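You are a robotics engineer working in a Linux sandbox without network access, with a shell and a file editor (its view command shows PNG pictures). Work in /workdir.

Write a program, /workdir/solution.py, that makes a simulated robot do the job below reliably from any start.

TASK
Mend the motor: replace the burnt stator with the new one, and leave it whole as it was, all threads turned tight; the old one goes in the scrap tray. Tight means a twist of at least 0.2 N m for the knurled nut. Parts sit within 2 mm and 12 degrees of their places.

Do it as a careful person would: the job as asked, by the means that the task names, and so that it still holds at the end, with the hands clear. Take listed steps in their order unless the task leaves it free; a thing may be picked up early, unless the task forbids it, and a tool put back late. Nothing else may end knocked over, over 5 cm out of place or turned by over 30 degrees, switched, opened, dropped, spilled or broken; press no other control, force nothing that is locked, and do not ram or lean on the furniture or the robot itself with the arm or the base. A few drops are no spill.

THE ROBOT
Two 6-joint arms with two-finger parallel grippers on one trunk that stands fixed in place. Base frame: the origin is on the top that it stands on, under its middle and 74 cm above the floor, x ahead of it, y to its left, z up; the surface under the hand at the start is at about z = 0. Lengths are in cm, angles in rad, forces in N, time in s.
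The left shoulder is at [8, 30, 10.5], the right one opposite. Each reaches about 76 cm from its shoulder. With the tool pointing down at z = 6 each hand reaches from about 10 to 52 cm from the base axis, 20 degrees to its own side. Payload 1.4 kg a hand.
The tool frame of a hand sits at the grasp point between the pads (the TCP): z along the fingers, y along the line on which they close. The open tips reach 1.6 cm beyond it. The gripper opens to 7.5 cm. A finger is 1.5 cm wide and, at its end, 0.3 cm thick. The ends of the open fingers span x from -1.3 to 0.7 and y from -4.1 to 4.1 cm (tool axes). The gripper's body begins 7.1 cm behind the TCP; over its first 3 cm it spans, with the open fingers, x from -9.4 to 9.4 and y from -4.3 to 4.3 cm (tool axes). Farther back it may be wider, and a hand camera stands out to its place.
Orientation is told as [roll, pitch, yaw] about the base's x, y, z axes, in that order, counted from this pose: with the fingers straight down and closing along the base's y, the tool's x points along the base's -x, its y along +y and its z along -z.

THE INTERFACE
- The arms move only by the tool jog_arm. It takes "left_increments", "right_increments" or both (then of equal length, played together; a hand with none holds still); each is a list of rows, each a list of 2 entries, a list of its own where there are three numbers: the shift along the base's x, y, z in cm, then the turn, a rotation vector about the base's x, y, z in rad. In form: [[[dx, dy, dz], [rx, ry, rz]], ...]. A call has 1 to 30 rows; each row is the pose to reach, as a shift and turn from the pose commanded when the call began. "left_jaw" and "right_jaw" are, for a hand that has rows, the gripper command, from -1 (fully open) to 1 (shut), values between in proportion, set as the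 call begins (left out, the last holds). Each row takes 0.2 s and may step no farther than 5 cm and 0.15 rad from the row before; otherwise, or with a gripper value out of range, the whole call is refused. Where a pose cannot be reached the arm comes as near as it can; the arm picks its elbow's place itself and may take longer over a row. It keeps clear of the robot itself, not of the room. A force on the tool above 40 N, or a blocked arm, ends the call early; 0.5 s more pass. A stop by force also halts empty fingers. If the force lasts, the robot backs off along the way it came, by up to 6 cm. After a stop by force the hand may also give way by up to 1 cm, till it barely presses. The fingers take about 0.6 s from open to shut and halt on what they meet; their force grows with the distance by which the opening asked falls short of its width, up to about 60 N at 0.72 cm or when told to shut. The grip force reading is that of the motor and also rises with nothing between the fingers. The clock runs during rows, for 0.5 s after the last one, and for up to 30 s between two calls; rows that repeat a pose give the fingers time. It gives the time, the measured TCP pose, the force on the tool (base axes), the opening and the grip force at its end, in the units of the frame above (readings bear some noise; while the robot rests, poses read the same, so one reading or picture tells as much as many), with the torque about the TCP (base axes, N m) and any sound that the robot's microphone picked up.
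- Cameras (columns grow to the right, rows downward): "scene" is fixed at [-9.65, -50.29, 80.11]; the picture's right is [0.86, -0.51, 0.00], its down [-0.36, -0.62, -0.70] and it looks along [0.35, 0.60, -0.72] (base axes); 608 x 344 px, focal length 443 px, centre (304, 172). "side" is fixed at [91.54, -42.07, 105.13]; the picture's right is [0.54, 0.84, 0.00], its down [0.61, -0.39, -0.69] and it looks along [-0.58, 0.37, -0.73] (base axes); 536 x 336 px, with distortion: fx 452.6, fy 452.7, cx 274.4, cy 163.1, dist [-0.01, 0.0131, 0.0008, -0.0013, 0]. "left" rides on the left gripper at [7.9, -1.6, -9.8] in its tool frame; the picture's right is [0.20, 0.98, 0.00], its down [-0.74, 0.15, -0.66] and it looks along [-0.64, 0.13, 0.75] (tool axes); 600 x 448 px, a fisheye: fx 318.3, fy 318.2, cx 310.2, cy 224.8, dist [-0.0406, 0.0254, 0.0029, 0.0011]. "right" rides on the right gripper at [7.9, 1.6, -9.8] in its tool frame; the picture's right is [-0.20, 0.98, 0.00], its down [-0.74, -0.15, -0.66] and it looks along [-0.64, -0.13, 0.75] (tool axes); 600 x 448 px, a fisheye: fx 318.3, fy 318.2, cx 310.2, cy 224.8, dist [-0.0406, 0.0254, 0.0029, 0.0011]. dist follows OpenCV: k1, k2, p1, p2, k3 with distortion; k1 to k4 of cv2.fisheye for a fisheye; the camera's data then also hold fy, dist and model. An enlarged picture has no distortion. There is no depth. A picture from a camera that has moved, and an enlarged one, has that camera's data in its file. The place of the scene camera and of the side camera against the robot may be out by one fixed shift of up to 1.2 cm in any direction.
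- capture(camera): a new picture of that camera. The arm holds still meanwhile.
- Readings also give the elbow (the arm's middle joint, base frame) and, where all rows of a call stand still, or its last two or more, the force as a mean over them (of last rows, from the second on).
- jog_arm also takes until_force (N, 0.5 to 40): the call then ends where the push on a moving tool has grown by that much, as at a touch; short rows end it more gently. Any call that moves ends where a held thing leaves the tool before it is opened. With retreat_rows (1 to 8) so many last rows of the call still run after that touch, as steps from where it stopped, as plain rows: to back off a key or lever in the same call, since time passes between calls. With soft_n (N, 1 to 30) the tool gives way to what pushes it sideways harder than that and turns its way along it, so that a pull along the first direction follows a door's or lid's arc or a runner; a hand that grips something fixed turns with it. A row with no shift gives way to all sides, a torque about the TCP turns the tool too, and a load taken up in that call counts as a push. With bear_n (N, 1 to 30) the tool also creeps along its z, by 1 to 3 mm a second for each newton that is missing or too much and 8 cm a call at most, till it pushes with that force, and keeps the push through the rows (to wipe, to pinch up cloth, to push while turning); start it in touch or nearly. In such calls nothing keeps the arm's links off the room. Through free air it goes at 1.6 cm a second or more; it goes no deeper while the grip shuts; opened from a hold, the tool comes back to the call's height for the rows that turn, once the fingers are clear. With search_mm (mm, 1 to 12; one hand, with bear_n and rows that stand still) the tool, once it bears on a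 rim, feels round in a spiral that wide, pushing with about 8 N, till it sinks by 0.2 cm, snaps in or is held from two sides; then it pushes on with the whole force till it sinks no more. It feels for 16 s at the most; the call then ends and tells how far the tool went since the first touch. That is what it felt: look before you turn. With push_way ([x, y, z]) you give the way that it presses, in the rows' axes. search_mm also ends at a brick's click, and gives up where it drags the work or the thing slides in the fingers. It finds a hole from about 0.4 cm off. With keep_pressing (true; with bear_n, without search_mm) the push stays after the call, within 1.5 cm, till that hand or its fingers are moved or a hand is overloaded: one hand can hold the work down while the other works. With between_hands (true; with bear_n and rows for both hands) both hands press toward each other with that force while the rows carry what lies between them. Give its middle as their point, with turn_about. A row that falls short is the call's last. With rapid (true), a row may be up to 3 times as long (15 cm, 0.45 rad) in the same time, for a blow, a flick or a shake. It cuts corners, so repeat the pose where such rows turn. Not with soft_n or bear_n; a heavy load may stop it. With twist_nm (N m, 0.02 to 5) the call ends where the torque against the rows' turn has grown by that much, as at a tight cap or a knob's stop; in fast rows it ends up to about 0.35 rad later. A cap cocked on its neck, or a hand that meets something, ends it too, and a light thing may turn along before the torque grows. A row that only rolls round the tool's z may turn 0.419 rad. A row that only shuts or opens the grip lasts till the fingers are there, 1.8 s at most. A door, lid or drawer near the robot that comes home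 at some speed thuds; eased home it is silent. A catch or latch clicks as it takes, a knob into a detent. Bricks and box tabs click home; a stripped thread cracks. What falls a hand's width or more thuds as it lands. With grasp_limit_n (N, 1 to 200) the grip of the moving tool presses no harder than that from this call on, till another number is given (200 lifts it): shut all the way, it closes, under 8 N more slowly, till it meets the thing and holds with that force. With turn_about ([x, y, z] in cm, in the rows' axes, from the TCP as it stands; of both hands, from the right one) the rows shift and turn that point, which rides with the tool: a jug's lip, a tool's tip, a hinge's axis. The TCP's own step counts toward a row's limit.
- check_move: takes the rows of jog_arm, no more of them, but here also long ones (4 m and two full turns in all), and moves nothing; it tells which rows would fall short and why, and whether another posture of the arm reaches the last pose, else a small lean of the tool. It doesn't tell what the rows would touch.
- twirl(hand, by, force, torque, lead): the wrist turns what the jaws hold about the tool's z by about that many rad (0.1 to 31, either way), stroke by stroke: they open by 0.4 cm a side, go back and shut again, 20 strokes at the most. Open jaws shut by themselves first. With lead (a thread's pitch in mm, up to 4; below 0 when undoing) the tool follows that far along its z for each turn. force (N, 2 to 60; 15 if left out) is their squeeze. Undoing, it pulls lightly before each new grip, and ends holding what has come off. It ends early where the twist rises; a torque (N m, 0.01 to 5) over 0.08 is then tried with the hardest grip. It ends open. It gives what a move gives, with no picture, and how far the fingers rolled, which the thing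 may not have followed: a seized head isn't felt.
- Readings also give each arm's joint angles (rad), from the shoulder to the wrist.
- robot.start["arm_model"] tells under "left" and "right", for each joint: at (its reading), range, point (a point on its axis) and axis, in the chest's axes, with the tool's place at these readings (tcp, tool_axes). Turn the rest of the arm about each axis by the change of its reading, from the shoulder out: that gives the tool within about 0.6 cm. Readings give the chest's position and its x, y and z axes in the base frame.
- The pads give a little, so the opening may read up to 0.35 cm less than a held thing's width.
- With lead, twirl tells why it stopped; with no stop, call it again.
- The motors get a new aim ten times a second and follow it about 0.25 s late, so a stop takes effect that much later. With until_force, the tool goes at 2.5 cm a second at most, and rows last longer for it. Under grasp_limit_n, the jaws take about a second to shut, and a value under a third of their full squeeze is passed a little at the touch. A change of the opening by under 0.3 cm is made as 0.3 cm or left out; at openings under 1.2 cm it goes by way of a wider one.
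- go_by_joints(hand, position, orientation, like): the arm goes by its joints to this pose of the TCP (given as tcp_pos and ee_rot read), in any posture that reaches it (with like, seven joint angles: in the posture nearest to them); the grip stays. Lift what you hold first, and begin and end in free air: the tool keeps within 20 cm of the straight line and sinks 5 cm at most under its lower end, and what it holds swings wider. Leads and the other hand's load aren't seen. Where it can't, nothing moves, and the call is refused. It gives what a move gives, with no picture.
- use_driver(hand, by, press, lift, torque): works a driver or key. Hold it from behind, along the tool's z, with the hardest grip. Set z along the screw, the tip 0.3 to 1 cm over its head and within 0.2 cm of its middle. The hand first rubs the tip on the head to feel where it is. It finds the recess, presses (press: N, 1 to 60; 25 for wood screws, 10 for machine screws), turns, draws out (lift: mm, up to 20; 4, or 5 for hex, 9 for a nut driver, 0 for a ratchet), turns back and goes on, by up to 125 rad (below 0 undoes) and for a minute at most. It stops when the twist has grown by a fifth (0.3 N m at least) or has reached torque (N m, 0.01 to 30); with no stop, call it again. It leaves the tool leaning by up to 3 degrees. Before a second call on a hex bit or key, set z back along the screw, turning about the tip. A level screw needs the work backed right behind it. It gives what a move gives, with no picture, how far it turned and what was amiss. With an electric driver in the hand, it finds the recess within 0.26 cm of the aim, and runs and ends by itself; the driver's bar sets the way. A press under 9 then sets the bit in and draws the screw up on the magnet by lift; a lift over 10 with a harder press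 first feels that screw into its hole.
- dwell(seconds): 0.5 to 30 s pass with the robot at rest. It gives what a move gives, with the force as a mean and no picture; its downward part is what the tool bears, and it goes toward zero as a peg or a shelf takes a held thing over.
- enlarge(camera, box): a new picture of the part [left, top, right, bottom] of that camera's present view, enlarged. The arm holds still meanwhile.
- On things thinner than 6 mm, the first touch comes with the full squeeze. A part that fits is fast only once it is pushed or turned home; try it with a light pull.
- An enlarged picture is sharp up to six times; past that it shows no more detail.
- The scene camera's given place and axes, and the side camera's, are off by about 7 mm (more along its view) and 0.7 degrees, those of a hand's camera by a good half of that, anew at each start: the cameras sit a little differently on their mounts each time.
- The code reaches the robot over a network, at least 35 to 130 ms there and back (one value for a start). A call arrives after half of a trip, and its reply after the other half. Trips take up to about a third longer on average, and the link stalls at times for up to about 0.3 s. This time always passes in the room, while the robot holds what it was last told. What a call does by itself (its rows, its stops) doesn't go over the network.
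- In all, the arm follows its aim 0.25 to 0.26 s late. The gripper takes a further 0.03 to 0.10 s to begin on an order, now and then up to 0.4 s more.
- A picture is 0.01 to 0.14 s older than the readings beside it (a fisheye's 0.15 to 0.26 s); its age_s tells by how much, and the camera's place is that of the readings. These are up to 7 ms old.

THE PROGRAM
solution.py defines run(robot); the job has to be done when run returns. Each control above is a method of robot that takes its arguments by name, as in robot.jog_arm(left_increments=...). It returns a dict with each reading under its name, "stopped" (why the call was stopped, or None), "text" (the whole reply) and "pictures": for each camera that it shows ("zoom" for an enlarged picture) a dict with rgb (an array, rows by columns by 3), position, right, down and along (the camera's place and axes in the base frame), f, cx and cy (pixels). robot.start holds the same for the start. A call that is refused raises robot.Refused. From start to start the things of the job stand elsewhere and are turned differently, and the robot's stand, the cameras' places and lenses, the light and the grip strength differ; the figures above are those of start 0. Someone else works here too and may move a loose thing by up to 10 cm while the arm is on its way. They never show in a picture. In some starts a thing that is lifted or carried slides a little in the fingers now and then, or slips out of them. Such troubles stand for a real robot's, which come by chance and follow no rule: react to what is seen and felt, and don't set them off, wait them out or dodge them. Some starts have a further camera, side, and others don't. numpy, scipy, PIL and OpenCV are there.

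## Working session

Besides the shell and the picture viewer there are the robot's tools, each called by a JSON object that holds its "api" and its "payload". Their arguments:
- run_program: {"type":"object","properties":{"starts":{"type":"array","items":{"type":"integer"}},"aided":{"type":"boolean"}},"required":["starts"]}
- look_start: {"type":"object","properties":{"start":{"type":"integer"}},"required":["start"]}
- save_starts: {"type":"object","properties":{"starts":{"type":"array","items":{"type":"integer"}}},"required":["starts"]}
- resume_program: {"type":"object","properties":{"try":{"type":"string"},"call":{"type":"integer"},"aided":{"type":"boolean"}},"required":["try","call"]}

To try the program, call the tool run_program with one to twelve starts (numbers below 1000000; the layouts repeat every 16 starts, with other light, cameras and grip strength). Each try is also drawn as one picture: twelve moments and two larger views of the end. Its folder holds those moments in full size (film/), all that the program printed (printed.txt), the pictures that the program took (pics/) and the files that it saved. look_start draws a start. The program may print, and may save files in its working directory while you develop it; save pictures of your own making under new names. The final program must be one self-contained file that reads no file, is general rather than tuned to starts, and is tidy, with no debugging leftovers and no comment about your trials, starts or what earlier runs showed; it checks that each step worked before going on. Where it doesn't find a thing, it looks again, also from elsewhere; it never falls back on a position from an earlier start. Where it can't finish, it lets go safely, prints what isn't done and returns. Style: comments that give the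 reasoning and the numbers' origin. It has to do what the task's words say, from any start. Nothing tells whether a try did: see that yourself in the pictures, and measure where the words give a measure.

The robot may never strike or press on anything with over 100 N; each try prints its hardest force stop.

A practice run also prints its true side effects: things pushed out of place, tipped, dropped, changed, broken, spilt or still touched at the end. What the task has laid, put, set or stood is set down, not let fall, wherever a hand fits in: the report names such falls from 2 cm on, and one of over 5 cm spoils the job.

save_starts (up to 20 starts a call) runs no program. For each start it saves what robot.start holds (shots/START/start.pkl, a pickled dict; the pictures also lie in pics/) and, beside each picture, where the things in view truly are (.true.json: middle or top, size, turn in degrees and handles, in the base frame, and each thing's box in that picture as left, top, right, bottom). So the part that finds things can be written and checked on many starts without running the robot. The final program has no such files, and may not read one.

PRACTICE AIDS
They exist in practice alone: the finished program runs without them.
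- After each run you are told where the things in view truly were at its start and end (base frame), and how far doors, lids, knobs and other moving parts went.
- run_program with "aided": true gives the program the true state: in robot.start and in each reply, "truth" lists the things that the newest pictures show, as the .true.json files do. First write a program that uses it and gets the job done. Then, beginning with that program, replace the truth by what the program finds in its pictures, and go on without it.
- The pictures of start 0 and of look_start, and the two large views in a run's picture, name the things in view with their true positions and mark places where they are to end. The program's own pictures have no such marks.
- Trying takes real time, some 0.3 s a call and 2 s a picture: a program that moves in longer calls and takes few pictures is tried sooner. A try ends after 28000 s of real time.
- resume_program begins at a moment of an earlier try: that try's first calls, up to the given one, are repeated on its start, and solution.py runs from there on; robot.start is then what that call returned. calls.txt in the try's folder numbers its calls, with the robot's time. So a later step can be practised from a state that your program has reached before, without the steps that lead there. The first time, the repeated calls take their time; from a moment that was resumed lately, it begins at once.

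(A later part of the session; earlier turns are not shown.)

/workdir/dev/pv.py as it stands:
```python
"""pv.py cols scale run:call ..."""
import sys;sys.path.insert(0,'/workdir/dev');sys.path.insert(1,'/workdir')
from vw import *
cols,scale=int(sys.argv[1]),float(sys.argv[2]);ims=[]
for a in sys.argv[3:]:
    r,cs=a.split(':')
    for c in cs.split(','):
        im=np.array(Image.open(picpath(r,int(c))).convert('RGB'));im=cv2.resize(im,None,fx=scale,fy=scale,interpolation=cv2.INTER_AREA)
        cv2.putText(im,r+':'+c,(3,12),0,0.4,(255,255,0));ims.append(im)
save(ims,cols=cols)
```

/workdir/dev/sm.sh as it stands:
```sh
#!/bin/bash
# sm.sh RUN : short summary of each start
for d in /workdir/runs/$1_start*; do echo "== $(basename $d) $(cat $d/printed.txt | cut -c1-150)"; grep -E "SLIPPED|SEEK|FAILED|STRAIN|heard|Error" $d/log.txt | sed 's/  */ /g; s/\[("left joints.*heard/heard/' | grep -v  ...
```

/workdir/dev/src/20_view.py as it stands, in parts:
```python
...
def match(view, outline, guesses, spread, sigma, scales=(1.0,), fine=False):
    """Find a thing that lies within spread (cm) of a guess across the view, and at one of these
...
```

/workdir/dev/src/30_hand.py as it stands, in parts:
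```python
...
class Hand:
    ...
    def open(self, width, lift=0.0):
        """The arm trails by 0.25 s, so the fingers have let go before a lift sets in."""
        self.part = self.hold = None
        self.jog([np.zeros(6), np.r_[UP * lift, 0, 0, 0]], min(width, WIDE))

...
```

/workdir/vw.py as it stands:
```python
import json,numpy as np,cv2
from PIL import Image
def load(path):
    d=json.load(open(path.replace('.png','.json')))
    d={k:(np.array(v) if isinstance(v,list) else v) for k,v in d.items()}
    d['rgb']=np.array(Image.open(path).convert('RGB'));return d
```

{"api": "run_program", "payload": {"starts": [208,217,220,221,222,223,224,225,226,227,228,229], "aided": true}}

```text
start 208: the program ran to its end; ended at 903 s after 792 calls; force stops 0; side effects: none; picture: runs/021_start208/film.png
truly, at the start (base frame, cm): new stator middle [37.6, -2.0, 1.1], turned -40.0 degrees; brass spacer middle [31.0, 13.0, 7.0], turned -90.0 degrees; purple rotor bell middle [31.0, 13.0, 6.1], turned -90.0 degrees; red collar middle [31.0, 13.0, 8.7], turned -90.0 degrees; knurled nut middle [31.0, 13.0, 9.8], turned -90.0 degrees; burnt stator middle [31.0, 13.0, 5.4], turned -90.0 degrees; mend scrap top [20.3, -16.9, 0.4], turned -101.0 degrees; leaflet middle [54.0, 15.5, 13.3], turned -86.0 degrees; scrap tray middle [20.3, -16.9, 1.1], turned -101.0 degrees
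truly, at the end (base frame, cm): new stator middle [31.0, 13.0, 5.4], turned -90.0 degrees; brass spacer middle [31.0, 13.0, 7.0], turned -92.0 degrees; purple rotor bell middle [31.0, 13.0, 6.1], turned -92.0 degrees; red collar middle [31.0, 13.0, 8.7], turned 11.0 degrees; knurled nut middle [31.0, 13.0, 9.8], turned 66.0 degrees; burnt stator middle [20.0, -17.3, 1.5], turned 152.0 degrees; mend scrap top [20.3, -16.9, 0.4], turned -101.0 degrees; scrap tray middle [20.3, -16.9, 1.1], turned -101.0 degrees; leaflet middle [54.0, 15.5, 13.3], turned -86.0 degrees

start 217: the program ran to its end; ended at 872 s after 749 calls; force stops 0; side effects: none; picture: runs/021_start217/film.png
truly, at the start (base frame, cm): new stator middle [20.8, 5.6, 1.1], turned -82.0 degrees; brass spacer middle [31.0, 13.0, 7.0], turned -90.0 degrees; purple rotor bell middle [31.0, 13.0, 6.1], turned -90.0 degrees; red collar middle [31.0, 13.0, 8.7], turned -90.0 degrees; knurled nut middle [31.0, 13.0, 9.8], turned -90.0 degrees; burnt stator middle [31.0, 13.0, 5.4], turned -90.0 degrees; mend scrap top [30.6, -9.0, 0.4], turned -125.0 degrees; leaflet middle [55.6, 20.4, 13.3], turned -89.0 degrees; scrap tray middle [30.6, -9.0, 1.1], turned -125.0 degrees
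truly, at the end (base frame, cm): new stator middle [31.0, 13.0, 5.4], turned -90.0 degrees; brass spacer middle [31.0, 13.0, 7.0], turned -91.0 degrees; purple rotor bell middle [31.0, 13.0, 6.1], turned -93.0 degrees; red collar middle [31.0, 13.0, 8.7], turned -95.0 degrees; knurled nut middle [31.0, 13.0, 9.8], turned 81.0 degrees; burnt stator middle [30.8, -9.6, 1.5], turned 151.0 degrees; mend scrap top [30.6, -9.0, 0.4], turned -125.0 degrees; scrap tray middle [30.6, -9.0, 1.1], turned -125.0 degrees; leaflet middle [55.6, 20.4, 13.3], turned -89.0 degrees

start 220: the program ran to its end; ended at 934 s after 742 calls; force stops 0; side effects: none; picture: runs/021_start220/film.png
truly, at the start (base frame, cm): new stator middle [32.8, 3.9, 1.1], turned 61.0 degrees; brass spacer middle [38.2, 15.6, 7.0], turned -135.0 degrees; purple rotor bell middle [38.2, 15.6, 6.1], turned -135.0 degrees; red collar middle [38.2, 15.6, 8.7], turned -135.0 degrees; knurled nut middle [38.2, 15.6, 9.8], turned -135.0 degrees; burnt stator middle [38.2, 15.6, 5.4], turned -135.0 degrees; mend scrap top [21.4, -13.4, 0.4], turned -138.0 degrees; scrap tray middle [21.4, -13.4, 1.1], turned -138.0 degrees; leaflet middle [59.7, 5.0, 13.3], turned -131.0 degrees
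truly, at the end (base frame, cm): new stator middle [38.2, 15.5, 5.4], turned -136.0 degrees; brass spacer middle [38.2, 15.5, 7.0], turned -139.0 degrees; purple rotor bell middle [38.2, 15.6, 6.1], turned -139.0 degrees; red collar middle [38.2, 15.5, 8.7], turned -141.0 degrees; knurled nut middle [38.2, 15.6, 9.8], turned 10.0 degrees; burnt stator middle [22.0, -13.8, 1.5], turned -149.0 degrees; mend scrap top [21.4, -13.4, 0.4], turned -138.0 degrees; scrap tray middle [21.4, -13.4, 1.1], turned -138.0 degrees

start 221: the program ran to its end; ended at 885 s after 729 calls; force stops 0; side effects: none; picture: runs/021_start221/film.png
truly, at the start (base frame, cm): new stator middle [36.8, 8.7, 1.1], turned -120.0 degrees; brass spacer middle [36.0, 23.0, 7.0], turned -90.0 degrees; purple rotor bell middle [36.0, 23.0, 6.1], turned -90.0 degrees; red collar middle [36.0, 23.0, 8.7], turned -90.0 degrees; knurled nut middle [36.0, 23.0, 9.8], turned -90.0 degrees; burnt stator middle [36.0, 23.0, 5.4], turned -90.0 degrees; mend scrap top [23.2, -7.2, 0.4], turned -92.0 degrees; leaflet middle [55.1, 32.4, 13.3], turned -89.0 degrees; scrap tray middle [23.2, -7.2, 1.1], turned -92.0 degrees
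truly, at the end (base frame, cm): new stator middle [36.0, 23.0, 5.4], turned -90.0 degrees; brass spacer middle [36.0, 23.0, 7.0], turned -91.0 degrees; purple rotor bell middle [36.0, 23.0, 6.1], turned -93.0 degrees; red collar middle [36.0, 23.0, 8.7], turned -95.0 degrees; knurled nut middle [36.0, 23.0, 9.8], turned 83.0 degrees; burnt stator middle [23.4, -7.1, 1.5], turned 150.0 degrees; mend scrap top [23.2, -7.2, 0.4], turned -92.0 degrees; leaflet middle [55.1, 32.4, 13.3], turned -89.0 degrees; scrap tray middle [23.2, -7.2, 1.1], turned -92.0 degrees

start 222: the program ran to its end; ended at 929 s after 856 calls; force stops 0; side effects: none; picture: runs/021_start222/film.png
truly, at the start (base frame, cm): new stator middle [38.3, -8.6, 1.1], turned -130.0 degrees; brass spacer middle [31.0, 8.0, 7.0], turned -90.0 degrees; purple rotor bell middle [31.0, 8.0, 6.1], turned -90.0 degrees; knurled nut middle [31.0, 8.0, 9.8], turned -90.0 degrees; burnt stator middle [31.0, 8.0, 5.4], turned -90.0 degrees; mend scrap top [19.0, -12.2, 0.4], turned -101.0 degrees; leaflet middle [49.8, 18.1, 13.3], turned -88.0 degrees; scrap tray middle [19.0, -12.2, 1.1], turned -101.0 degrees
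truly, at the end (base frame, cm): new stator middle [31.0, 8.0, 5.4], turned -90.0 degrees; brass spacer middle [30.9, 8.0, 7.0], turned -92.0 degrees; purple rotor bell middle [31.0, 8.0, 6.1], turned -94.0 degrees; red collar middle [31.0, 8.0, 8.7], turned -96.0 degrees; knurled nut middle [31.0, 8.0, 9.8], turned 70.0 degrees; burnt stator middle [19.0, -12.1, 1.5], turned 152.0 degrees; mend scrap top [19.0, -12.2, 0.4], turned -101.0 degrees; scrap tray middle [19.0, -12.2, 1.1], turned -101.0 degrees; leaflet middle [49.8, 18.1, 13.3], turned -88.0 degrees

start 223: the program ran to its end; ended at 864 s after 760 calls; force stops 0; side effects: none; picture: runs/021_start223/film.png
truly, at the start (base frame, cm): new stator middle [24.8, 21.0, 1.1], turned -124.0 degrees; brass spacer middle [36.0, 18.0, 7.0], turned -90.0 degrees; purple rotor bell middle [36.0, 18.0, 6.1], turned -90.0 degrees; red collar middle [36.0, 18.0, 8.7], turned -90.0 degrees; knurled nut middle [36.0, 18.0, 9.8], turned -90.0 degrees; burnt stator middle [36.0, 18.0, 5.4], turned -90.0 degrees; mend scrap top [38.2, -17.5, 0.4], turned -80.0 degrees; scrap tray middle [38.2, -17.5, 1.1], turned -80.0 degrees; leaflet middle [55.9, 21.9, 13.3], turned -101.0 degrees
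truly, at the end (base frame, cm): new stator middle [36.0, 18.0, 5.4], turned -90.0 degrees; brass spacer middle [36.0, 18.0, 7.0], turned -91.0 degrees; purple rotor bell middle [36.0, 18.0, 6.1], turned -93.0 degrees; red collar middle [36.0, 18.0, 8.7], turned -98.0 degrees; knurled nut middle [36.0, 18.0, 9.8], turned 64.0 degrees; burnt stator middle [38.5, -17.7, 1.5], turned -148.0 degrees; mend scrap top [38.2, -17.5, 0.4], turned -80.0 degrees; scrap tray middle [38.2, -17.5, 1.1], turned -80.0 degrees; leaflet middle [55.9, 21.9, 13.3], turned -101.0 degrees

start 224: the program ran to its end; ended at 945 s after 841 calls; force stops 0; side effects: none; picture: runs/021_start224/film.png
truly, at the start (base frame, cm): new stator middle [37.6, -2.0, 1.1], turned -40.0 degrees; brass spacer middle [31.0, 13.0, 7.0], turned -90.0 degrees; purple rotor bell middle [31.0, 13.0, 6.1], turned -90.0 degrees; red collar middle [31.0, 13.0, 8.7], turned -90.0 degrees; knurled nut middle [31.0, 13.0, 9.8], turned -90.0 degrees; burnt stator middle [31.0, 13.0, 5.4], turned -90.0 degrees; mend scrap top [20.3, -16.9, 0.4], turned -101.0 degrees; leaflet middle [54.0, 15.5, 13.3], turned -86.0 degrees; scrap tray middle [20.3, -16.9, 1.1], turned -101.0 degrees
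truly, at the end (base frame, cm): new stator middle [31.0, 13.0, 5.4], turned -90.0 degrees; brass spacer middle [31.1, 13.0, 7.0], turned -91.0 degrees; purple rotor bell middle [31.0, 13.0, 6.1], turned -93.0 degrees; red collar middle [31.0, 13.0, 8.7], turned -94.0 degrees; knurled nut middle [31.0, 13.0, 9.8], turned 65.0 degrees; burnt stator middle [20.3, -17.3, 1.5], turned 152.0 degrees; mend scrap top [20.3, -16.9, 0.4], turned -101.0 degrees; scrap tray middle [20.3, -16.9, 1.1], turned -101.0 degrees; leaflet middle [54.0, 15.5, 13.3], turned -86.0 degrees

start 225: the program ran to its end; ended at 638 s after 566 calls; force stops 0; side effects: mend bell is still touched; picture: runs/021_start225/film.png
truly, at the start (base frame, cm): new stator middle [35.5, 25.0, 1.1], turned -179.0 degrees; brass spacer middle [31.0, 13.0, 7.0], turned -90.0 degrees; purple rotor bell middle [31.0, 13.0, 6.1], turned -90.0 degrees; red collar middle [31.0, 13.0, 8.7], turned -90.0 degrees; knurled nut middle [31.0, 13.0, 9.8], turned -90.0 degrees; burnt stator middle [31.0, 13.0, 5.4], turned -90.0 degrees; mend scrap top [27.8, -15.6, 0.4], turned 2.0 degrees; scrap tray middle [27.8, -15.6, 1.1], turned 2.0 degrees; leaflet middle [56.0, 10.4, 13.3], turned -91.0 degrees
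truly, at the end (base frame, cm): new stator middle [31.0, 13.0, 5.4], turned -90.0 degrees; brass spacer middle [31.0, 13.0, 7.0], turned -90.0 degrees; purple rotor bell middle [12.4, -2.8, 2.3], turned -157.0 degrees; red collar middle [17.0, 4.7, 0.5], turned -120.0 degrees; knurled nut middle [33.5, 34.1, 0.7], turned -71.0 degrees; burnt stator middle [28.1, -16.1, 1.5], turned -119.0 degrees; mend scrap top [27.8, -15.6, 0.4], turned 2.0 degrees; scrap tray middle [27.8, -15.6, 1.1], turned 2.0 degrees; leaflet middle [56.0, 10.4, 13.3], turned -91.0 degrees
Stopped: the left hand does not come up. Not done: put on the bell; put on the collar; screw the nut on tight; see that the burnt stator is still in the tray.
The hands are not clear: the left hand does not come up.

start 226: the program ran to its end; ended at 859 s after 749 calls; force stops 0; side effects: none; picture: runs/021_start226/film.png
truly, at the start (base frame, cm): new stator middle [37.8, 5.7, 1.1], turned -178.0 degrees; brass spacer middle [36.0, 18.0, 7.0], turned -90.0 degrees; purple rotor bell middle [36.0, 18.0, 6.1], turned -90.0 degrees; red collar middle [36.0, 18.0, 8.7], turned -90.0 degrees; knurled nut middle [36.0, 18.0, 9.8], turned -90.0 degrees; burnt stator middle [36.0, 18.0, 5.4], turned -90.0 degrees; mend scrap top [35.7, -16.4, 0.4], turned -79.0 degrees; leaflet middle [57.1, 33.0, 13.3], turned -93.0 degrees; scrap tray middle [35.7, -16.4, 1.1], turned -79.0 degrees
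truly, at the end (base frame, cm): new stator middle [36.0, 18.0, 5.4], turned -91.0 degrees; brass spacer middle [36.0, 18.0, 7.0], turned -91.0 degrees; purple rotor bell middle [36.0, 18.0, 6.1], turned -93.0 degrees; red collar middle [36.0, 18.0, 8.7], turned -96.0 degrees; knurled nut middle [36.0, 18.0, 9.8], turned 71.0 degrees; burnt stator middle [35.8, -16.0, 1.5], turned -149.0 degrees; mend scrap top [35.7, -16.4, 0.4], turned -79.0 degrees; scrap tray middle [35.7, -16.4, 1.1], turned -79.0 degrees; leaflet middle [57.1, 33.0, 13.3], turned -93.0 degrees

start 227: the program ran to its end; ended at 902 s after 737 calls; force stops 0; side effects: none; picture: runs/021_start227/film.png
truly, at the start (base frame, cm): new stator middle [44.8, 28.4, 1.1], turned -99.0 degrees; brass spacer middle [36.0, 18.0, 7.0], turned -90.0 degrees; purple rotor bell middle [36.0, 18.0, 6.1], turned -90.0 degrees; red collar middle [36.0, 18.0, 8.7], turned -90.0 degrees; knurled nut middle [36.0, 18.0, 9.8], turned -90.0 degrees; burnt stator middle [36.0, 18.0, 5.4], turned -90.0 degrees; mend scrap top [28.9, -17.6, 0.4], turned -77.0 degrees; scrap tray middle [28.9, -17.6, 1.1], turned -77.0 degrees; leaflet middle [61.2, 24.4, 13.3], turned -90.0 degrees
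truly, at the end (base frame, cm): new stator middle [36.0, 18.0, 5.4], turned -91.0 degrees; brass spacer middle [36.0, 18.0, 7.0], turned -91.0 degrees; purple rotor bell middle [36.0, 18.0, 6.1], turned -92.0 degrees; red collar middle [36.0, 18.0, 8.7], turned -94.0 degrees; knurled nut middle [36.0, 18.0, 9.8], turned 78.0 degrees; burnt stator middle [28.7, -17.9, 1.5], turned -179.0 degrees; mend scrap top [28.9, -17.6, 0.4], turned -77.0 degrees; scrap tray middle [28.9, -17.6, 1.1], turned -77.0 degrees; leaflet middle [61.2, 24.4, 13.3], turned -90.0 degrees

start 228: the program ran to its end; ended at 942 s after 792 calls; force stops 0; side effects: none; picture: runs/021_start228/film.png
truly, at the start (base frame, cm): new stator middle [38.2, -4.9, 1.1], turned 112.0 degrees; brass spacer middle [31.0, 13.0, 7.0], turned -90.0 degrees; purple rotor bell middle [31.0, 13.0, 6.1], turned -90.0 degrees; red collar middle [31.0, 13.0, 8.7], turned -90.0 degrees; knurled nut middle [31.0, 13.0, 9.8], turned -90.0 degrees; burnt stator middle [31.0, 13.0, 5.4], turned -90.0 degrees; mend scrap top [21.8, -10.7, 0.4], turned -73.0 degrees; leaflet middle [54.8, 9.5, 13.3], turned -85.0 degrees; scrap tray middle [21.8, -10.7, 1.1], turned -73.0 degrees
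truly, at the end (base frame, cm): new stator middle [31.0, 13.0, 5.4], turned -90.0 degrees; brass spacer middle [31.0, 13.0, 7.0], turned -97.0 degrees; purple rotor bell middle [31.1, 13.0, 6.1], turned -93.0 degrees; red collar middle [31.0, 13.0, 8.7], turned -95.0 degrees; knurled nut middle [31.0, 13.0, 9.8], turned 67.0 degrees; burnt stator middle [21.9, -10.9, 1.5], turned -120.0 degrees; mend scrap top [21.8, -10.7, 0.4], turned -73.0 degrees; scrap tray middle [21.8, -10.7, 1.1], turned -73.0 degrees

start 229: the program ran to its end; ended at 942 s after 764 calls; force stops 0; side effects: none; picture: runs/021_start229/film.png
truly, at the start (base frame, cm): new stator middle [37.3, 4.8, 1.1], turned 90.0 degrees; brass spacer middle [36.0, 18.0, 7.0], turned -90.0 degrees; purple rotor bell middle [36.0, 18.0, 6.1], turned -90.0 degrees; red collar middle [36.0, 18.0, 8.7], turned -90.0 degrees; knurled nut middle [36.0, 18.0, 9.8], turned -90.0 degrees; burnt stator middle [36.0, 18.0, 5.4], turned -90.0 degrees; mend scrap top [37.9, -10.3, 0.4], turned -8.0 degrees; leaflet middle [56.2, 24.2, 13.3], turned -91.0 degrees; scrap tray middle [37.9, -10.3, 1.1], turned -8.0 degrees
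truly, at the end (base frame, cm): new stator middle [36.0, 18.0, 5.4], turned -90.0 degrees; brass spacer middle [36.0, 18.0, 7.0], turned -91.0 degrees; purple rotor bell middle [36.0, 18.0, 6.1], turned -92.0 degrees; red collar middle [36.0, 18.0, 8.7], turned -93.0 degrees; knurled nut middle [36.0, 18.0, 9.8], turned 78.0 degrees; burnt stator middle [37.7, -10.3, 1.5], turned -120.0 degrees; mend scrap top [37.9, -10.3, 0.4], turned -8.0 degrees; leaflet middle [56.2, 24.2, 13.3], turned -91.0 degrees; scrap tray middle [37.9, -10.3, 1.1], turned -8.0 degrees
```

```bash
cd /workdir; dev/sm.sh 021 | grep -v STRAIN | tr '\n' ' ' | sed 's/== /\n/g' | cut -c1-420; echo; sed -n '/STEP put on the bell/,$p' runs/021_start225/log.txt | sed 's/  */ /g; s/\[("left joints.*heard/heard/; s/\[("left joints.*//; s/F \[.*\] T \[[^]]*\]//' | cut -c1-170 | head -60; grep -E "SET|  down" runs/021_start225/log.txt | cut -c1-70
```

```text
021_start208  [162 260s] SEEK collar [31.28 13.45 8.32] 
021_start217  [729 854s] SEEK burnt stator [30.41 -9.37 0.47] 
021_start220  
021_start221  [294 408s] SEEK burnt stator [14.03 3.76 0.66] [303 414s] SEEK burnt stator [15.68 6. 0.26] 
021_start222  [530 580s] SEEK bell [30.07 32.44 -0.17] 
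021_start223  [175 273s] SEEK collar [36.08 17.61 8.29] 
021_start224  [521 589s] SLIPPED bell slipped out of the fingers [522 590s] SEEK bell [22.98 15.29 11.08] [543 612s] SLIPPED bell slipped out of the fingers [544 613s] SEEK bell [23.18 15.6 9.69] [719 740s] SLIPPED nut slipped out of the fingers [720 741s] SEEK nut [31.16 13.11 10.08] 
021_start225 Stopped: the left hand does not come up. Not done: put on the bell; put on the collar; screw the nut on tight; see that the burnt stator is still in t The hands are not clear: the left hand does not come up. 
021_start226  
021_start227  
021_start228  [474 575s] SEEK spacer [34.02 42.55 -0.05] 
021_start229  

[481 550s] STEP put on the bell
[481 550s] PICK bell left (5, 0.17) [30.08 41.94 0.07]
[482 551s] jog l 3 [-0. -0. 3.23] tips [31.46 13.89 12.47] yaw -30 lag [ 0.09 -0.24 0.24]  o 3.73 
[483 555s] jog l 13 [-1.26 27.43 -0.07] tips [30.28 41.71 12.52] yaw 31 lag [-0.11 -0.01 0.12]  o 7.49 
[484 555s] look bell 0.96 [29.86 42.29 -0.07] [-118.96 0.83] | true [29.6, 42.4] z0.05 y-29.0 t0
[485 557s] jog l 6 [-0.4 0.55 -7.08] tips [29.82 42.48 5.99] yaw 31 lag [-0.04 -0.2 -0.43]  o 7.49 
[486 558s] jog l 1 [ 0.06 -0.17 -0.56] tips [29.81 42.39 5.34] yaw 31 lag [ 0. -0.31 -0.34]  o 7.49 
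[487 558s] look bell 0.93 [30.05 42.07 -0.1 ] [-118.86 0.86] | true [29.6, 42.4] z0.05 y-29.0 t0
[488 559s] jog l 4 [ 0.2 -0.31 -3.84] tips [30.07 41.87 1.58] yaw 31 lag [-0.04 -0.11 -0.42]  o 7.49 
[489 560s] jog l 1 [-0.02 0.19 -0.08] tips [30.08 41.98 1.46] yaw 31 lag [-0.07 -0.02 -0.38]  o 7.49 
[490 561s] jog l 1 [-0.03 0.09 -0.26] tips [30.07 42.1 1.04] yaw 31 lag [-0.1 -0.04 -0.23]  o 6.50 
[491 562s] jog l 1 [-0.02 -0.03 0.16] tips [30.02 42.09 1.04] yaw 31 lag [-0.07 -0.06 -0.07]  o 6.50 
[492 563s] jog l 1 [ 0.03 -0.02 0.16] tips [29.91 41.97 1.06] yaw 31 lag [0.06 0.03 0.07]  o 6.50 
[493 564s] jog l 1 [0.13 0.09 0.14] tips [29.9 42.05 1.09] yaw 31 lag [0.19 0.06 0.18]  o 6.50 
[494 564s] jog l 1 [0.14 0.02 0.11] tips [30.08 42.07 1.13] yaw 31 lag [0.16 0.06 0.24]  o 6.50 
[495 566s] jog l 2 [0. 0. 0.] tips [30.08 42.06 1.14] yaw 31 lag [0.16 0.07 0.23]  o 5.78 
[496 568s] jog l 7 [ 0. -0. 3.86] tips [29.88 41.92 4.55] yaw 31 lag [0.33 0.19 0.67]  o 5.74 
[497 569s] jog l 1 [0.17 0.12 0.44] tips [30.03 42.06 4.97] yaw 31 lag [0.39 0.19 0.71]  o 5.74 
[498 569s] inspect bell 0.00 [-0.17 0.49 0.68] [ -3.58 -0.01 -19.73] [30.01 42.69 3.07] | true [29.3, 42.3] z1.55 y-29.0 t0
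[498 569s] inspect bell 0.00 [ 0.94 -0.11 0.17] [ -0.11 -18.08 0.61] [29.31 41.57 3.39] | true [29.3, 42.3] z1.55 y-29.0 t0
[498 569s] SET bell left [30. 42. 0.]
[499 571s] jog l 2 [-0.03 -0.12 0.04] tips [30.19 42.11 5.2 ] yaw 30 lag [0.21 0.03 0.52]  o 5.74 
[501 571s] inspect bell 0.00 [ 0.2 0.2 -0.24] [ -3.29 -0.21 -19.25] [29.84 42.2 4.16] | true [29.4, 42.4] z1.75 y-29.0 t1
[501 571s] inspect bell 0.00 [ 0.9 -0.06 0.22] [ -0.56 -18.05 -0.78] [29.45 41.67 3.58] | true [29.4, 42.4] z1.75 y-29.0 t1
[502 573s] jog l 1 [-0.12 -0.14 -1.76] tips [30.19 42.11 4.15] yaw 30 lag [ 0.1 -0.12 -0.19]  o 5.74 
[503 574s] jog l 4 [-0.13 -0.12 -1.91] tips [30.19 42.05 3.37] yaw 30 lag [-0.03 -0.18 -1.32]  o 5.74 
[504 575s] jog l 1 [-0. -0. -0.24] tips [30.19 42.05 3.36] yaw 30 lag [-0.03 -0.18 -1.55]  o 5.74 
[505 576s] jog l 1 [-0. -0. -0.24] tips [30.19 42.06 3.36] yaw 30 lag [-0.03 -0.19 -1.79]  o 5.74 
[506 577s] jog l 1 [-0. -0. -0.24] tips [30.19 42.05 3.35] yaw 30 lag [-0.03 -0.18 -2.02]  o 5.74 
[507 577s] jog l 1 [-0. -0. -0.24] tips [30.2 42.05 3.35] yaw 30 lag [-0.04 -0.18 -2.26]  o 5.74 
[507 577s] down 2.11 0.94
[507 577s] SET bell left [24. 48. 0.]
[508 579s] jog l 3 [ 0. -0. 1.65] tips [30.18 42.03 3.38] yaw 30 lag [-0.02 -0.16 -0.64]  o 5.74 
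[509 580s] jog l 3 [0.02 0.02 1.62] tips [29.86 41.87 4.15] yaw 30 lag [0.3 0.01 0.2 ]  o 5.74 
[510 581s] jog l 2 [0.31 0.17 0.85] tips [30.03 41.97 4.53] yaw 30 lag [0.45 0.08 0.67]  o 5.74 
[511 582s] jog l 1 [0.15 0.07 0.47] tips [30.2 42.03 4.84] yaw 30 lag [0.44 0.1 0.82]  o 5.74 
[512 584s] jog l 7 [-6.04 5.9 0.16] tips [24.55 48.25 5.5 ] yaw 30 lag [-0.04 -0.15 0.33]  o 5.74 
[513 585s] jog l 1 [-0.48 -0.25 -0.5 ] tips [24.01 47.9 5.1 ] yaw 30 lag [-0.01 -0.08 0.23]  o 5.74 
[515 585s] inspect bell 0.00 [-0.02 0.36 -0.04] [ -4.07 -0.98 -19.54] [23.81 48.24 3.91] | true [23.1, 48.4] z1.65 y-30.0 t1
[515 585s] inspect bell 0.00 [ 0.41 -0.22 1.3 ] [ 0.55 -15.84 2.19] [23.94 47.63 2.52] | true [23.1, 48.4] z1.65 y-30.0 t1
[516 586s] jog l 1 [ 0.03 0.06 -1.67] tips [24.03 47.9 3.78] yaw 30 lag [ 0. -0.01 -0.12]  o 5.74 
[517 588s] jog l 3 [ 0.02 0.08 -1.54] tips [24.05 48. 3.45] yaw 30 lag [ 0. -0.03 -1.33]  o 5.74 
[518 588s] jog l 1 [-0. -0. -0.24] tips [24.03 48.02 3.45] yaw 30 lag [ 0.02 -0.05 -1.57]  o 5.74 
[519 589s] jog l 1 [-0. -0. -0.24] tips [24.08 47.98 3.43] yaw 30 lag [-0.02 -0. -1.79]  o 5.74 
[520 590s] jog l 1 [-0. -0. -0.24] tips [24.04 48.02 3.43] yaw 30 lag [ 0.02 -0.04 -2.03]  o 5.74 
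[521 591s] jog l 1 [-0. -0. -0.24] tips [24.08 47.99 3.42] yaw 30 lag [-0.02 -0.01 -2.26]  o 5.74 
[521 591s] down 2.18 0.93
[521 591s] SET bell left [18. 54. 0.]
[522 592s] jog l 3 [ 0. -0. 1.58] tips [24.05 47.98 3.46] yaw 30 lag [ 0.01 -0. -0.72]  o 5.74 
[523 593s] jog l 3 [0.03 0.01 1.54] tips [23.89 47.83 4.07] yaw 30 lag [0.18 0.14 0.21]  o 5.74 
[524 594s] jog l 2 [0.17 0.14 0.93] tips [23.96 47.91 4.63] yaw 30 lag [0.29 0.2 0.58]  o 5.74 
[525 595s] jog l 1 [0.1 0.06 0.37] tips [24.03 48.1 4.97] yaw 30 lag [0.32 0.08 0.61]  o 5.74 
[526 597s] jog l 6 [-5.78 5.79 0.03] tips [18.19 53.69 5.33] yaw 59 lag [0.18 0.42 0.28]  o 5.74 
[528 597s] inspect bell 0.00 [ 0.17 0.19 -0.25] [ -2.68 -0.76 -16.28] [17.86 53.67 4.32] | true [17.1, 54.3] z1.75 y-1.0 t1
[528 597s] inspect bell 0.00 [1.11 0.02 1.19] [ 5.08 16.86 17.5 ] [17.66 53.02 2.73] | true [17.1, 54.3] z1.75 y-1.0 t1
[529 599s] jog l 1 [-0.12 0.27 -1.89] tips [18.24 54.52 3.92] yaw 60 lag [ 0.01 -0.13 -0.21]  o 5.74 
[530 600s] jog l 3 [-0.19 -0.49 -1.68] tips [18.18 54.35 3.5 ] yaw 60 lag [-0.12 -0.46 -1.46]  o 5.74 
[531 601s] jog l 1 [-0. -0. -0.24] tips [18.16 54.38 3.49] yaw 60 lag [-0.09 -0.47 -1.68]  o 5.74 
[532 602s] jog l 1 [-0. -0. -0.24] tips [18.18 54.38 3.48] yaw 60 lag [-0.11 -0.47 -1.91]  o 5.74 
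[533 602s] jog l 1 [-0. -0. -0.24] tips [18.17 54.38 3.47] yaw 60 lag [-0.1 -0.47 -2.14]  o 5.74 
[158 258s] SET nut left [34. 34.  0.]
[171 271s]   down -0.14 0.52
[196 295s] SET collar left [18.  6.  0.]
[206 304s]   down 0.28 0.54
[227 324s] SET bell left [30. 42.  0.]
[239 336s]   down 0.08 0.50
[257 356s] SET spacer left [24.  2.  0.]
[269 367s]   down 0.15 0.54
[290 388s] SET burnt stator left [16. -2.  0.]
[301 399s]   down 0.41 0.47
[327 434s] SET burnt stator right [ 28.8 -14.8   0.4]
[341 447s]   down -0.30 0.46
[498 569s] SET bell left [30. 42.  0.]
[507 577s]   down 2.11 0.94
[507 577s] SET bell left [24. 48.  0.]
[521 591s]   down 2.18 0.93
[521 591s] SET bell left [18. 54.  0.]
[534 603s]   down 2.22 0.92
[534 603s] SET bell left [24.  0.  0.]
[547 620s]   down 2.75 0.92
[547 620s] SET bell left [14. -2.  0.]
[551 624s] SET bell left [14. -2.  0.]
[562 634s]   down 2.81 0.92
[562 634s] SET bell left [32. 26.  0.]
```

```bash
cd /workdir; python3 - <<'EOF'
import re,glob
for run in('016','021'):
  for name in('bell','new stator','collar'):
    zs=[]
    for f in sorted(glob.glob(f'/workdir/runs/{run}_start*/log.txt')):
        t=open(f).read()
        if f'STEP put on the {name}' not in t: continue
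        t=t.split(f'STEP put on the {name}')[1].split('inspect')[0]
        m=re.findall(r' o ([0-9.]+)',t)
        if m: zs.append(float(m[-1]))
    print(run,name,zs)
# slides seen by inspect
import numpy as np
for f in sorted(glob.glob('/workdir/runs/0[12][13456]_start*/log.txt')):
    out=[]
    for l in open(f):
        m=re.match(r'\[(\d+) .*inspect (.*) ([01]\.\d\d) \[([^\]]*)\] \[([^\]]*)\]',l)
        if m:
            d=np.array(m.group(4).split(),float);r=np.array(m.group(5).split(),float)
            if float(m.group(3))<0.6 or np.linalg.norm(d)>0.45 or np.linalg.norm(r[:2])>4: out.append((m.group(1),m.group(2),m.group(3),d.tolist(),r.round().tolist()))
    if out: print(f.split('/')[3],len(out),out[:3])
EOF
cd dev; python3 pv.py 3 0.6 021_start225:487,498,500
```

```text
016 bell [5.74, 5.75, 5.75, 5.74, 5.76, 5.75, 5.77, 5.76, 5.78, 5.75]
016 new stator [4.51, 4.52, 4.52, 4.51, 4.51, 4.52, 4.51, 4.51, 4.52, 4.52, 4.51]
016 collar [2.43, 2.45, 2.43, 2.44, 2.43, 2.43, 2.44, 2.45, 2.43, 2.44]
021 bell [5.74, 5.77, 5.76, 5.76, 5.77, 5.74, 5.77, 5.74, 5.75, 5.73, 5.76, 5.75]
021 new stator [4.53, 4.52, 4.54, 4.54, 4.53, 4.51, 4.55, 4.52, 4.52, 4.52, 4.52, 4.52]
021 collar [2.49, 2.44, 2.45, 2.43, 2.42, 2.44, 2.41, 2.42, 2.42, 2.43, 2.42]
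013_start12 2 [('650', 'nut', '0.45', [-0.04, 0.02, 0.12], [-0.0, 4.0, -0.0]), ('650', 'nut', '0.82', [0.14, -0.0, -0.06], [0.0, 7.0, 0.0])]
016_start209 10 [('317', 'burnt stator', '0.24', [0.1, 0.09, 0.05], [-19.0, 2.0, -103.0]), ('317', 'burnt stator', '0.31', [0.65, -0.02, 1.16], [-17.0, 0.0, -158.0]), ('321', 'burnt stator', '0.23', [-0.23, -0.04, 0.4], [3.0, 2.0, -5.0])]
016_start213 2 [('387', 'new stator', '0.92', [0.01, 0.0, -0.01], [20.0, 0.0, 119.0]), ('399', 'new stator', '0.92', [-0.0, -0.0, 0.0], [-20.0, -0.0, -119.0])]
016_start216 2 [('636', 'nut', '0.59', [-0.16, 0.0, 0.12], [0.0, 2.0, -0.0]), ('636', 'nut', '0.86', [-0.0, -0.02, -0.03], [1.0, 6.0, 1.0])]
016_start217 2 [('376', 'new stator', '0.86', [0.0, 0.0, 0.0], [-23.0, 1.0, -149.0]), ('379', 'new stator', '0.97', [-0.0, -0.0, -0.0], [23.0, -1.0, 149.0])]
021_start224 3 [('681', 'nut', '0.19', [-0.42, -0.09, 0.69], [0.0, 1.0, -0.0]), ('681', 'nut', '0.62', [0.06, -0.0, 1.08], [0.0, -6.0, -0.0]), ('687', 'nut', '0.90', [0.31, -0.04, -0.37], [0.0, 2.0, -0.0])]
021_start225 12 [('498', 'bell', '0.00', [-0.17, 0.49, 0.68], [-4.0, -0.0, -20.0]), ('498', 'bell', '0.00', [0.94, -0.11, 0.17], [-0.0, -18.0, 1.0]), ('501', 'bell', '0.00', [0.2, 0.2, -0.24], [-3.0, -0.0, -19.0])]
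```

View /workdir/pics/a.png

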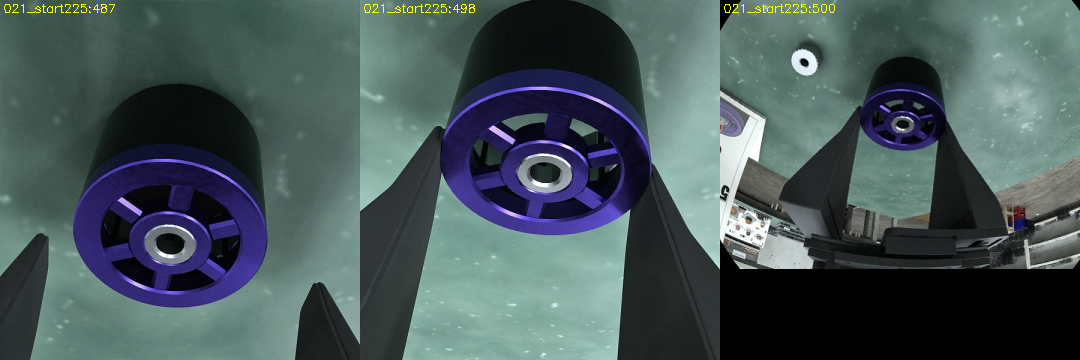

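```bash
cd /workdir/dev; grep -E "inspect|SET|down|PICK" ../runs/016_start209/log.txt | awk -F'[][ ]' '$2>=305 && $2<=400' | sed 's/  */ /g' | cut -c1-170 | head -24; python3 pv.py 4 0.52 016_start209:317,321 016_start213:387 016_start217:376
```

```text
[317 399s] inspect burnt stator 0.24 [0.1 0.09 0.05] [ -18.84 1.57 -102.7 ] [31.43 13.75 12.1 ] | true [31.0, 13.0] z10.40 y-90.0 t0
[317 399s] inspect burnt stator 0.31 [ 0.65 -0.02 1.16] [ -16.99 0.48 -157.93] [31.06 13.86 10.91] | true [31.0, 13.0] z10.40 y-90.0 t0
[317 399s] SET burnt stator left [22. 50. 0.]
[321 405s] inspect burnt stator 0.23 [-0.23 -0.04 0.4 ] [ 2.69 2.04 -4.94] [22.14 50.28 3.68] | true [21.0, 50.8] z2.20 y0.0 t1
[321 405s] inspect burnt stator 0.30 [ 0.59 -0.02 1.19] [ -16.56 1.31 -166.27] [21.78 49.7 2.76] | true [21.0, 50.8] z2.20 y0.0 t1
[328 411s] down 1.61 1.03
[328 411s] SET burnt stator left [40. 34. 0.]
[335 419s] inspect burnt stator 0.23 [0.01 0.09 0.11] [ -7.44 1.85 -49.91] [39.98 34.22 3.7 ] | true [39.5, 34.4] z2.20 y-29.0 t1
[335 419s] inspect burnt stator 0.37 [0.21 0.18 1.46] [ -12.57 -7.67 -134.47] [39.95 34.32 2.34] | true [39.5, 34.4] z2.20 y-29.0 t1
[342 425s] down 1.43 1.08
[342 425s] SET burnt stator left [14. 52. 0.]
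[349 433s] inspect burnt stator 0.23 [-0.13 0.41 0.12] [ -1.82 -1.25 -11.95] [13.71 52.28 3.86] | true [12.6, 52.9] z2.20 y0.0 t2
[349 433s] inspect burnt stator 0.32 [0.24 0.12 1.39] [ 15.63 1.49 179.21] [13.89 52. 2.55] | true [12.6, 52.9] z2.20 y0.0 t2
[355 439s] down 1.61 0.83
[355 439s] SET burnt stator left [38. 42. 0.]
[361 445s] inspect burnt stator 0.26 [-0.04 0.08 0.03] [ -7.63 1.55 -49.16] [37.83 42.52 4.01] | true [37.2, 42.9] z2.60 y-30.0 t1
[361 445s] inspect burnt stator 0.98 [0.35 0.18 1.45] [-1.53 0.11 0.51] [37.66 42.54 2.54] | true [37.2, 42.9] z2.60 y-30.0 t1
[371 454s] down -0.05 0.43
[375 457s] PICK burnt stator left (5, 0.17) [38.48 42.12 0.12]
[390 472s] inspect burnt stator 0.99 [-0.01 -0.08 0.05] [-0.74 -0.36 0.22] [38.52 42.15 3.66] | true [38.0, 42.5] z3.70 y-29.0 t0
[390 472s] SET burnt stator left [14. -2. 0.]
[394 479s] inspect burnt stator 0.99 [ 0. 0. -0.01] [-0.01 -0.04 -0.05] [13.91 -2.01 3.69] | true [12.9, -3.3] z3.30 y-150.0 t1
```

View /workdir/pics/a.png

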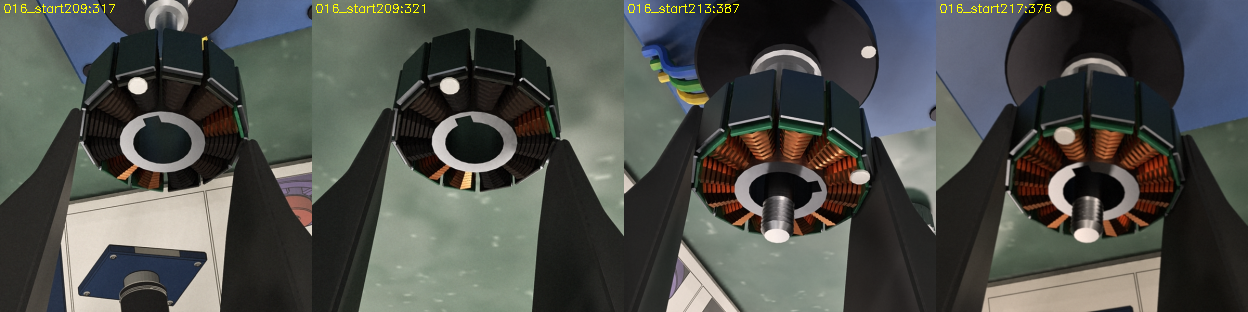

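```bash
cd /workdir; grep -v Trace runs/021_start225/log.txt | sed 's/  */ /g; s/\[("left joints.*heard/heard/; s/\[("left joints.*//; s/ T \[[^]]*\]//' | awk -F'[][ ]' '$2>=548' | cut -c1-190 | sed -n '1,4p;14,24p'; for r in 208:162 223:175 217:729 221:294 221:303; do grep -E "^\[${r#*:} " -B1 runs/021_start${r%:*}/log.txt | grep -E "look|sight" | sed 's/  */ /g'| cut -c1-150; done; cd dev; cat ov.py | head -30
```

```text
[548 621s] jog l 2 [-0. -0. 1.01] tips [24.06 -0.05 4.02] yaw -60 lag [ 0.35 -0.06 -1.99] F [-2.0, 1.7, 9.8] o 5.64 
[549 622s] jog l 2 [-0.01 -0.02 0.98] tips [24.08 -0.03 4.05] yaw -60 lag [ 0.32 -0.1 -1.05] F [-4.4, 5.8, 2.2] o 5.64 
[550 623s] jog l 2 [-0.03 -0.04 0.95] tips [24.11 -0.03 4.15] yaw -60 lag [ 0.25 -0.13 -0.2 ] F [-3.4, 5.0, -1.4] o 5.64 
[551 624s] jog l 2 [-0.07 -0.02 0.85] tips [23.97 0.11 4.38] yaw -60 lag [ 0.31 -0.28 0.41] F [-2.3, 2.7, -3.1] o 5.64 
 self.park(grip.hand, wanted)
 ~~~~~~~~~^^^^^^^^^^^^^^^^^^^
 File "solution.py", line 1308, in park
 if self.set_down(hand, best, bare):
 ~~~~~~~~~~~~~^^^^^^^^^^^^^^^^^^
 File "solution.py", line 1260, in set_down
 self.travel(hand, place @ hand.hold.inv)
 ~~~~~~~~~~~^^^^^^^^^^^^^^^^^^^^^^^^^^^^^
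 File "solution.py", line 943, in travel
 self.rise(hand)
 ~~~~~~~~~^^^^^^
[162 260s] look collar 0.49 [31.27 13.39 8.19] [179.31 1.98] | true [31.0, 13.0] z8.35 y15.0 t0
[175 273s] look collar 0.00 [35.83 17.09 8.66] [178.08 0.9 ] | true [36.0, 18.0] z8.35 y-90.0 t0
[729 854s] look burnt stator 0.00 [30.38 -9.65 0.51] [59.88 0.99] | true [30.8, -9.6] z0.40 y151.0 t0
[294 408s] look burnt stator 0.15 [15.75 4.49 -0.23] [64.06 0.54] | true [15.6, 6.1] z0.00 y-150.0 t0
[303 414s] look burnt stator 0.00 [15.68 6. 0. ] [118.35 0. ] | true [12.1, 14.4] z0.00 y-146.0 t0
"""ov.py cols size run:calls ...   (refit with R=1)"""
from lib import *
ims=[]
for a in sys.argv[3:]:
    r,cs=a.split(':');F=finds(r)
    for c in map(int,cs.split(',')):
        d=[d for d in F if d['call']==c][-1]
        if os.environ.get('R'): d['T'],d['agreement']=PARTS[d['name']].find(view_of(d),d['guesses'],*d['a'],**d['k'])
        ims.append(overlay(d,size=int(sys.argv[2])))
save(ims,cols=int(sys.argv[1]))
```

```bash
cd /workdir/dev; python3 ov.py 3 420 021_start208:162 021_start223:175 016_start218:173 021_start217:729 021_start221:294 021_start221:303; sed -n '/SET burnt stator left/,/PICK/p' ../runs/021_start221/log.txt | grep -v "  jog" | sed 's/  */ /g' | cut -c1-160 | head
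```

```text
[271 378s] SET burnt stator left [14. 4. 0.]
[275 384s] inspect burnt stator 1.00 [ 0. 0. -0.] [-0.01 -0. 0.06] [13.89 4. 3.59] | true [15.5, 6.3] z3.00 y-149.0 t2
[282 390s] down 0.60 0.87
[286 393s] look burnt stator 0.83 [14.03 3.76 0.66] [119.78 1.22] | true [15.6, 6.1] z0.00 y-150.0 t0
[286 393s] SAVED 7
[286 393s] STEP put the burnt stator in the tray
[286 393s] tray 0 None | true [23.2, -7.2] z1.10 y-92.0 t0
[291 404s] tray 0.93694353 [23. -7.8 0. ] | true [23.2, -7.2] z1.10 y-92.0 t0
[291 404s] PICK burnt stator right (11, 0.17) [14.03 3.76 0.66]
```

View /workdir/pics/a.png

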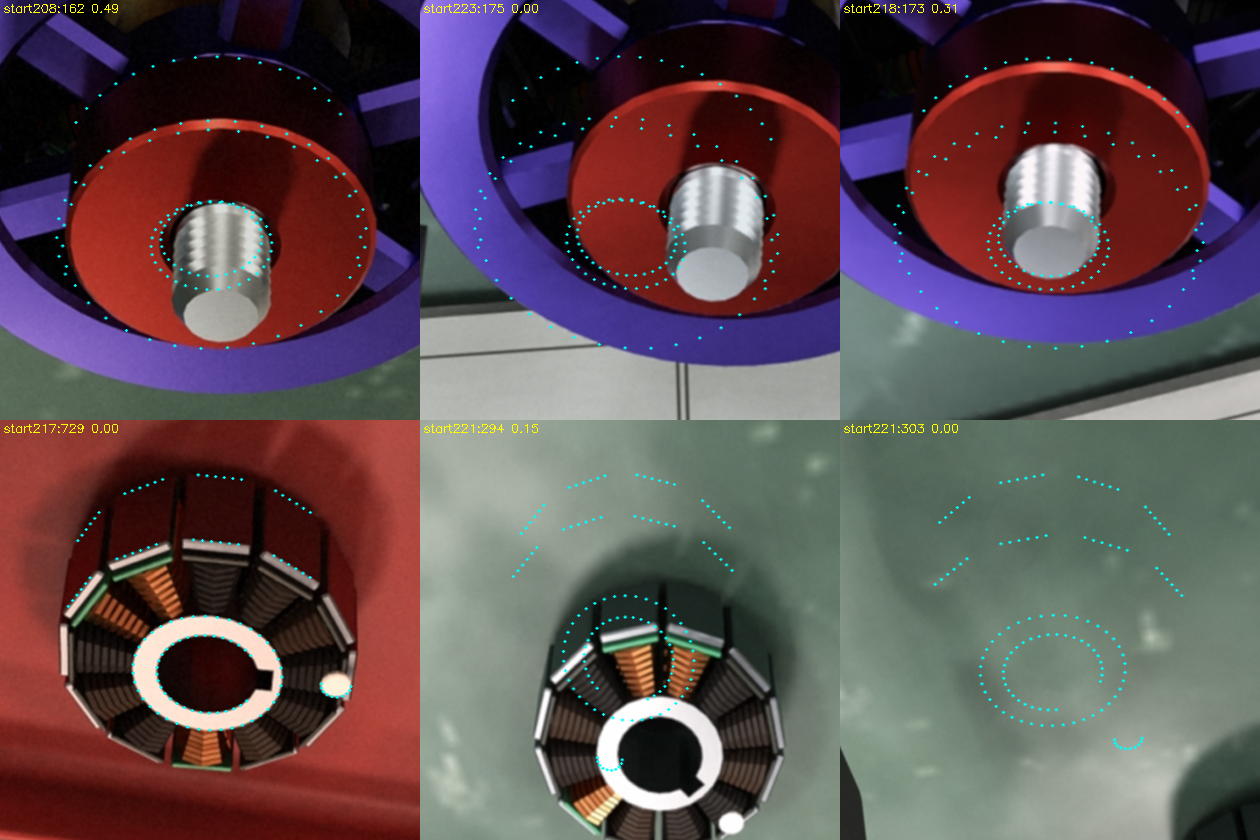

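```bash
cd /workdir/dev; cat lib.py ev.py
```

```text
from vw import *
import pickle,glob,time,re
exec(''.join(open(f).read() for f in sorted(glob.glob('/workdir/dev/src/[1-3]*.py'))))
np.set_printoptions(suppress=True,linewidth=200,precision=2)
def tool(r,s): return Pose(Rotation.from_euler('xyz',r[s+'_ee_rot']).as_matrix()@DOWN,r[s+'_tcp_pos'])
def tr(r,name):
    return next((t for t in r.get('truth',[]) if name in t['name']),None)

def note(*a): pass
PARTS={p.name:p for p in make_parts()}
def finds(run):
    out=[]
    with open(f'/workdir/runs/{run}/finds.pk','rb') as f:
        while True:
            try: d=pickle.load(f)
            except EOFError: break
            d['run']=run;d['guesses']=[Pose(*g) for g in d['guesses']];d['T']=Pose(*d['T']);d['pose']=Pose(*d['pose']);out.append(d)
    return out
def view_of(d):
    v=View(load(picpath(d['run'],d['call'])));v.pose=d['pose'];return v
def overlay(d,T=None,size=420,v=None):
    v=v or view_of(d);p=PARTS[d['name']];T=T or d['T']
    o=(p.keyed_outline if hasattr(p,'keyed_outline') else p.outline)
    uv=np.vstack([e.project(v,T)[0] for e in o(T.inv.p)]);c=v.pix(T(UP*p.height/2));h=max(np.abs(uv-c).max()*1.35,40);S=size/(2*h)
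    M=np.array([[S,0,-S*(c[0]-h)],[0,S,-S*(c[1]-h)]]);im=cv2.warpAffine(v.rgb.astype(np.uint8),M,(size,size),flags=cv2.INTER_CUBIC)
    for u in uv@M[:,:2].T+M[:,2]: cv2.circle(im,tuple(int(x*16) for x in u),14,(0,255,255),-1,cv2.LINE_AA,4)
    cv2.putText(im,f"{d['run'][4:]}:{d['call']} {d['agreement']:.2f}",(3,12),0,0.4,(255,255,0));return im
"""ev.py names runs...  : refit all recorded finds"""
from lib import *
import multiprocessing as mp
def label(d,P):
    m=re.findall(r'[-\d.]+',d['truth'])
    if not m: return None
    t=np.array(list(map(float,m[:3])));g=(d['pose']@d['guesses'][0]).p
    return t,apart(g,t)<(d['a'][0]+1.3) and abs(g[2]-t[2])<2
def one(d):
    if np.ndim(d['a'][1][0])==0 and d['a'][1][1]!=0.06:
        sp=d['a'][0];g=d['pose']@d['guesses'][0];g=d['pose'].inv@g.raised(-g.p[2]);d=dict(d,guesses=[g],a=(sp,(np.array([sp,sp,0.4]),0.02,0.2),about_one(0.5*sp/np.linalg.norm(g.p),0.02)))
    v=view_of(d);t0=time.time();T,a=PARTS[d['name']].find(v,d['guesses'],*d['a'],**d['k']);return (T.R,T.p),a,time.time()-t0
if __name__=='__main__':
    import lib
    if 'D' in os.environ: lib.DETAIL=float(os.environ['D'])
    runs=[os.path.basename(r) for a in sys.argv[2:] for r in sorted(glob.glob('/workdir/runs/'+a))]
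    F=[d for r in runs for d in finds(r) if any(n in d['name'] for n in sys.argv[1].split(','))]
    step=int(os.environ.get('S',1));F=[d for i,d in enumerate(F) if i%step==0 or d['agreement']<0.7]
    cv2.setNumThreads(1)
    with mp.Pool(2) as p: R=p.map(one,F)
    G={}
    for d,(T,a,dt) in zip(F,R):
        T=Pose(*T);l=label(d,None)
        kind='false' if not l or not l[1] else 'held' if np.ndim(d['a'][1][0])==0 and d['a'][1][1]==0.06 else 'shaft' if np.ndim(d['a'][1][0]) and d['a'][1][0][0]<0.1 else 'table'
        dd=(d['pose']@T).p-(d['pose']@d['T']).p
        G.setdefault((d['name'].split()[-1],kind),[]).append((d['agreement'],a,np.linalg.norm(dd),(d['pose']@T).p[2]-l[0][2] if l else 0,dt,d['call'],int(d['run'].split('start')[1])))
    for k in sorted(G):
        A=np.array(G[k]);q=lambda c,p=(0,5,50,100):np.percentile(A[:,c],p)
        o=np.argsort(-A[:,1] if k[1]=='false' else A[:,1])[:3]
        print('%-6s %-5s %3d'%(*k,len(A)),q(1),'' if k[1]=='false' else f'z {A[:,3].mean():.2f}+-{A[:,3].std():.2f} moved {q(2,(50,90,100))}',' '.join(f'{A[i,6]:.0f}:{A[i,5]:.0f}' for i in o))
```

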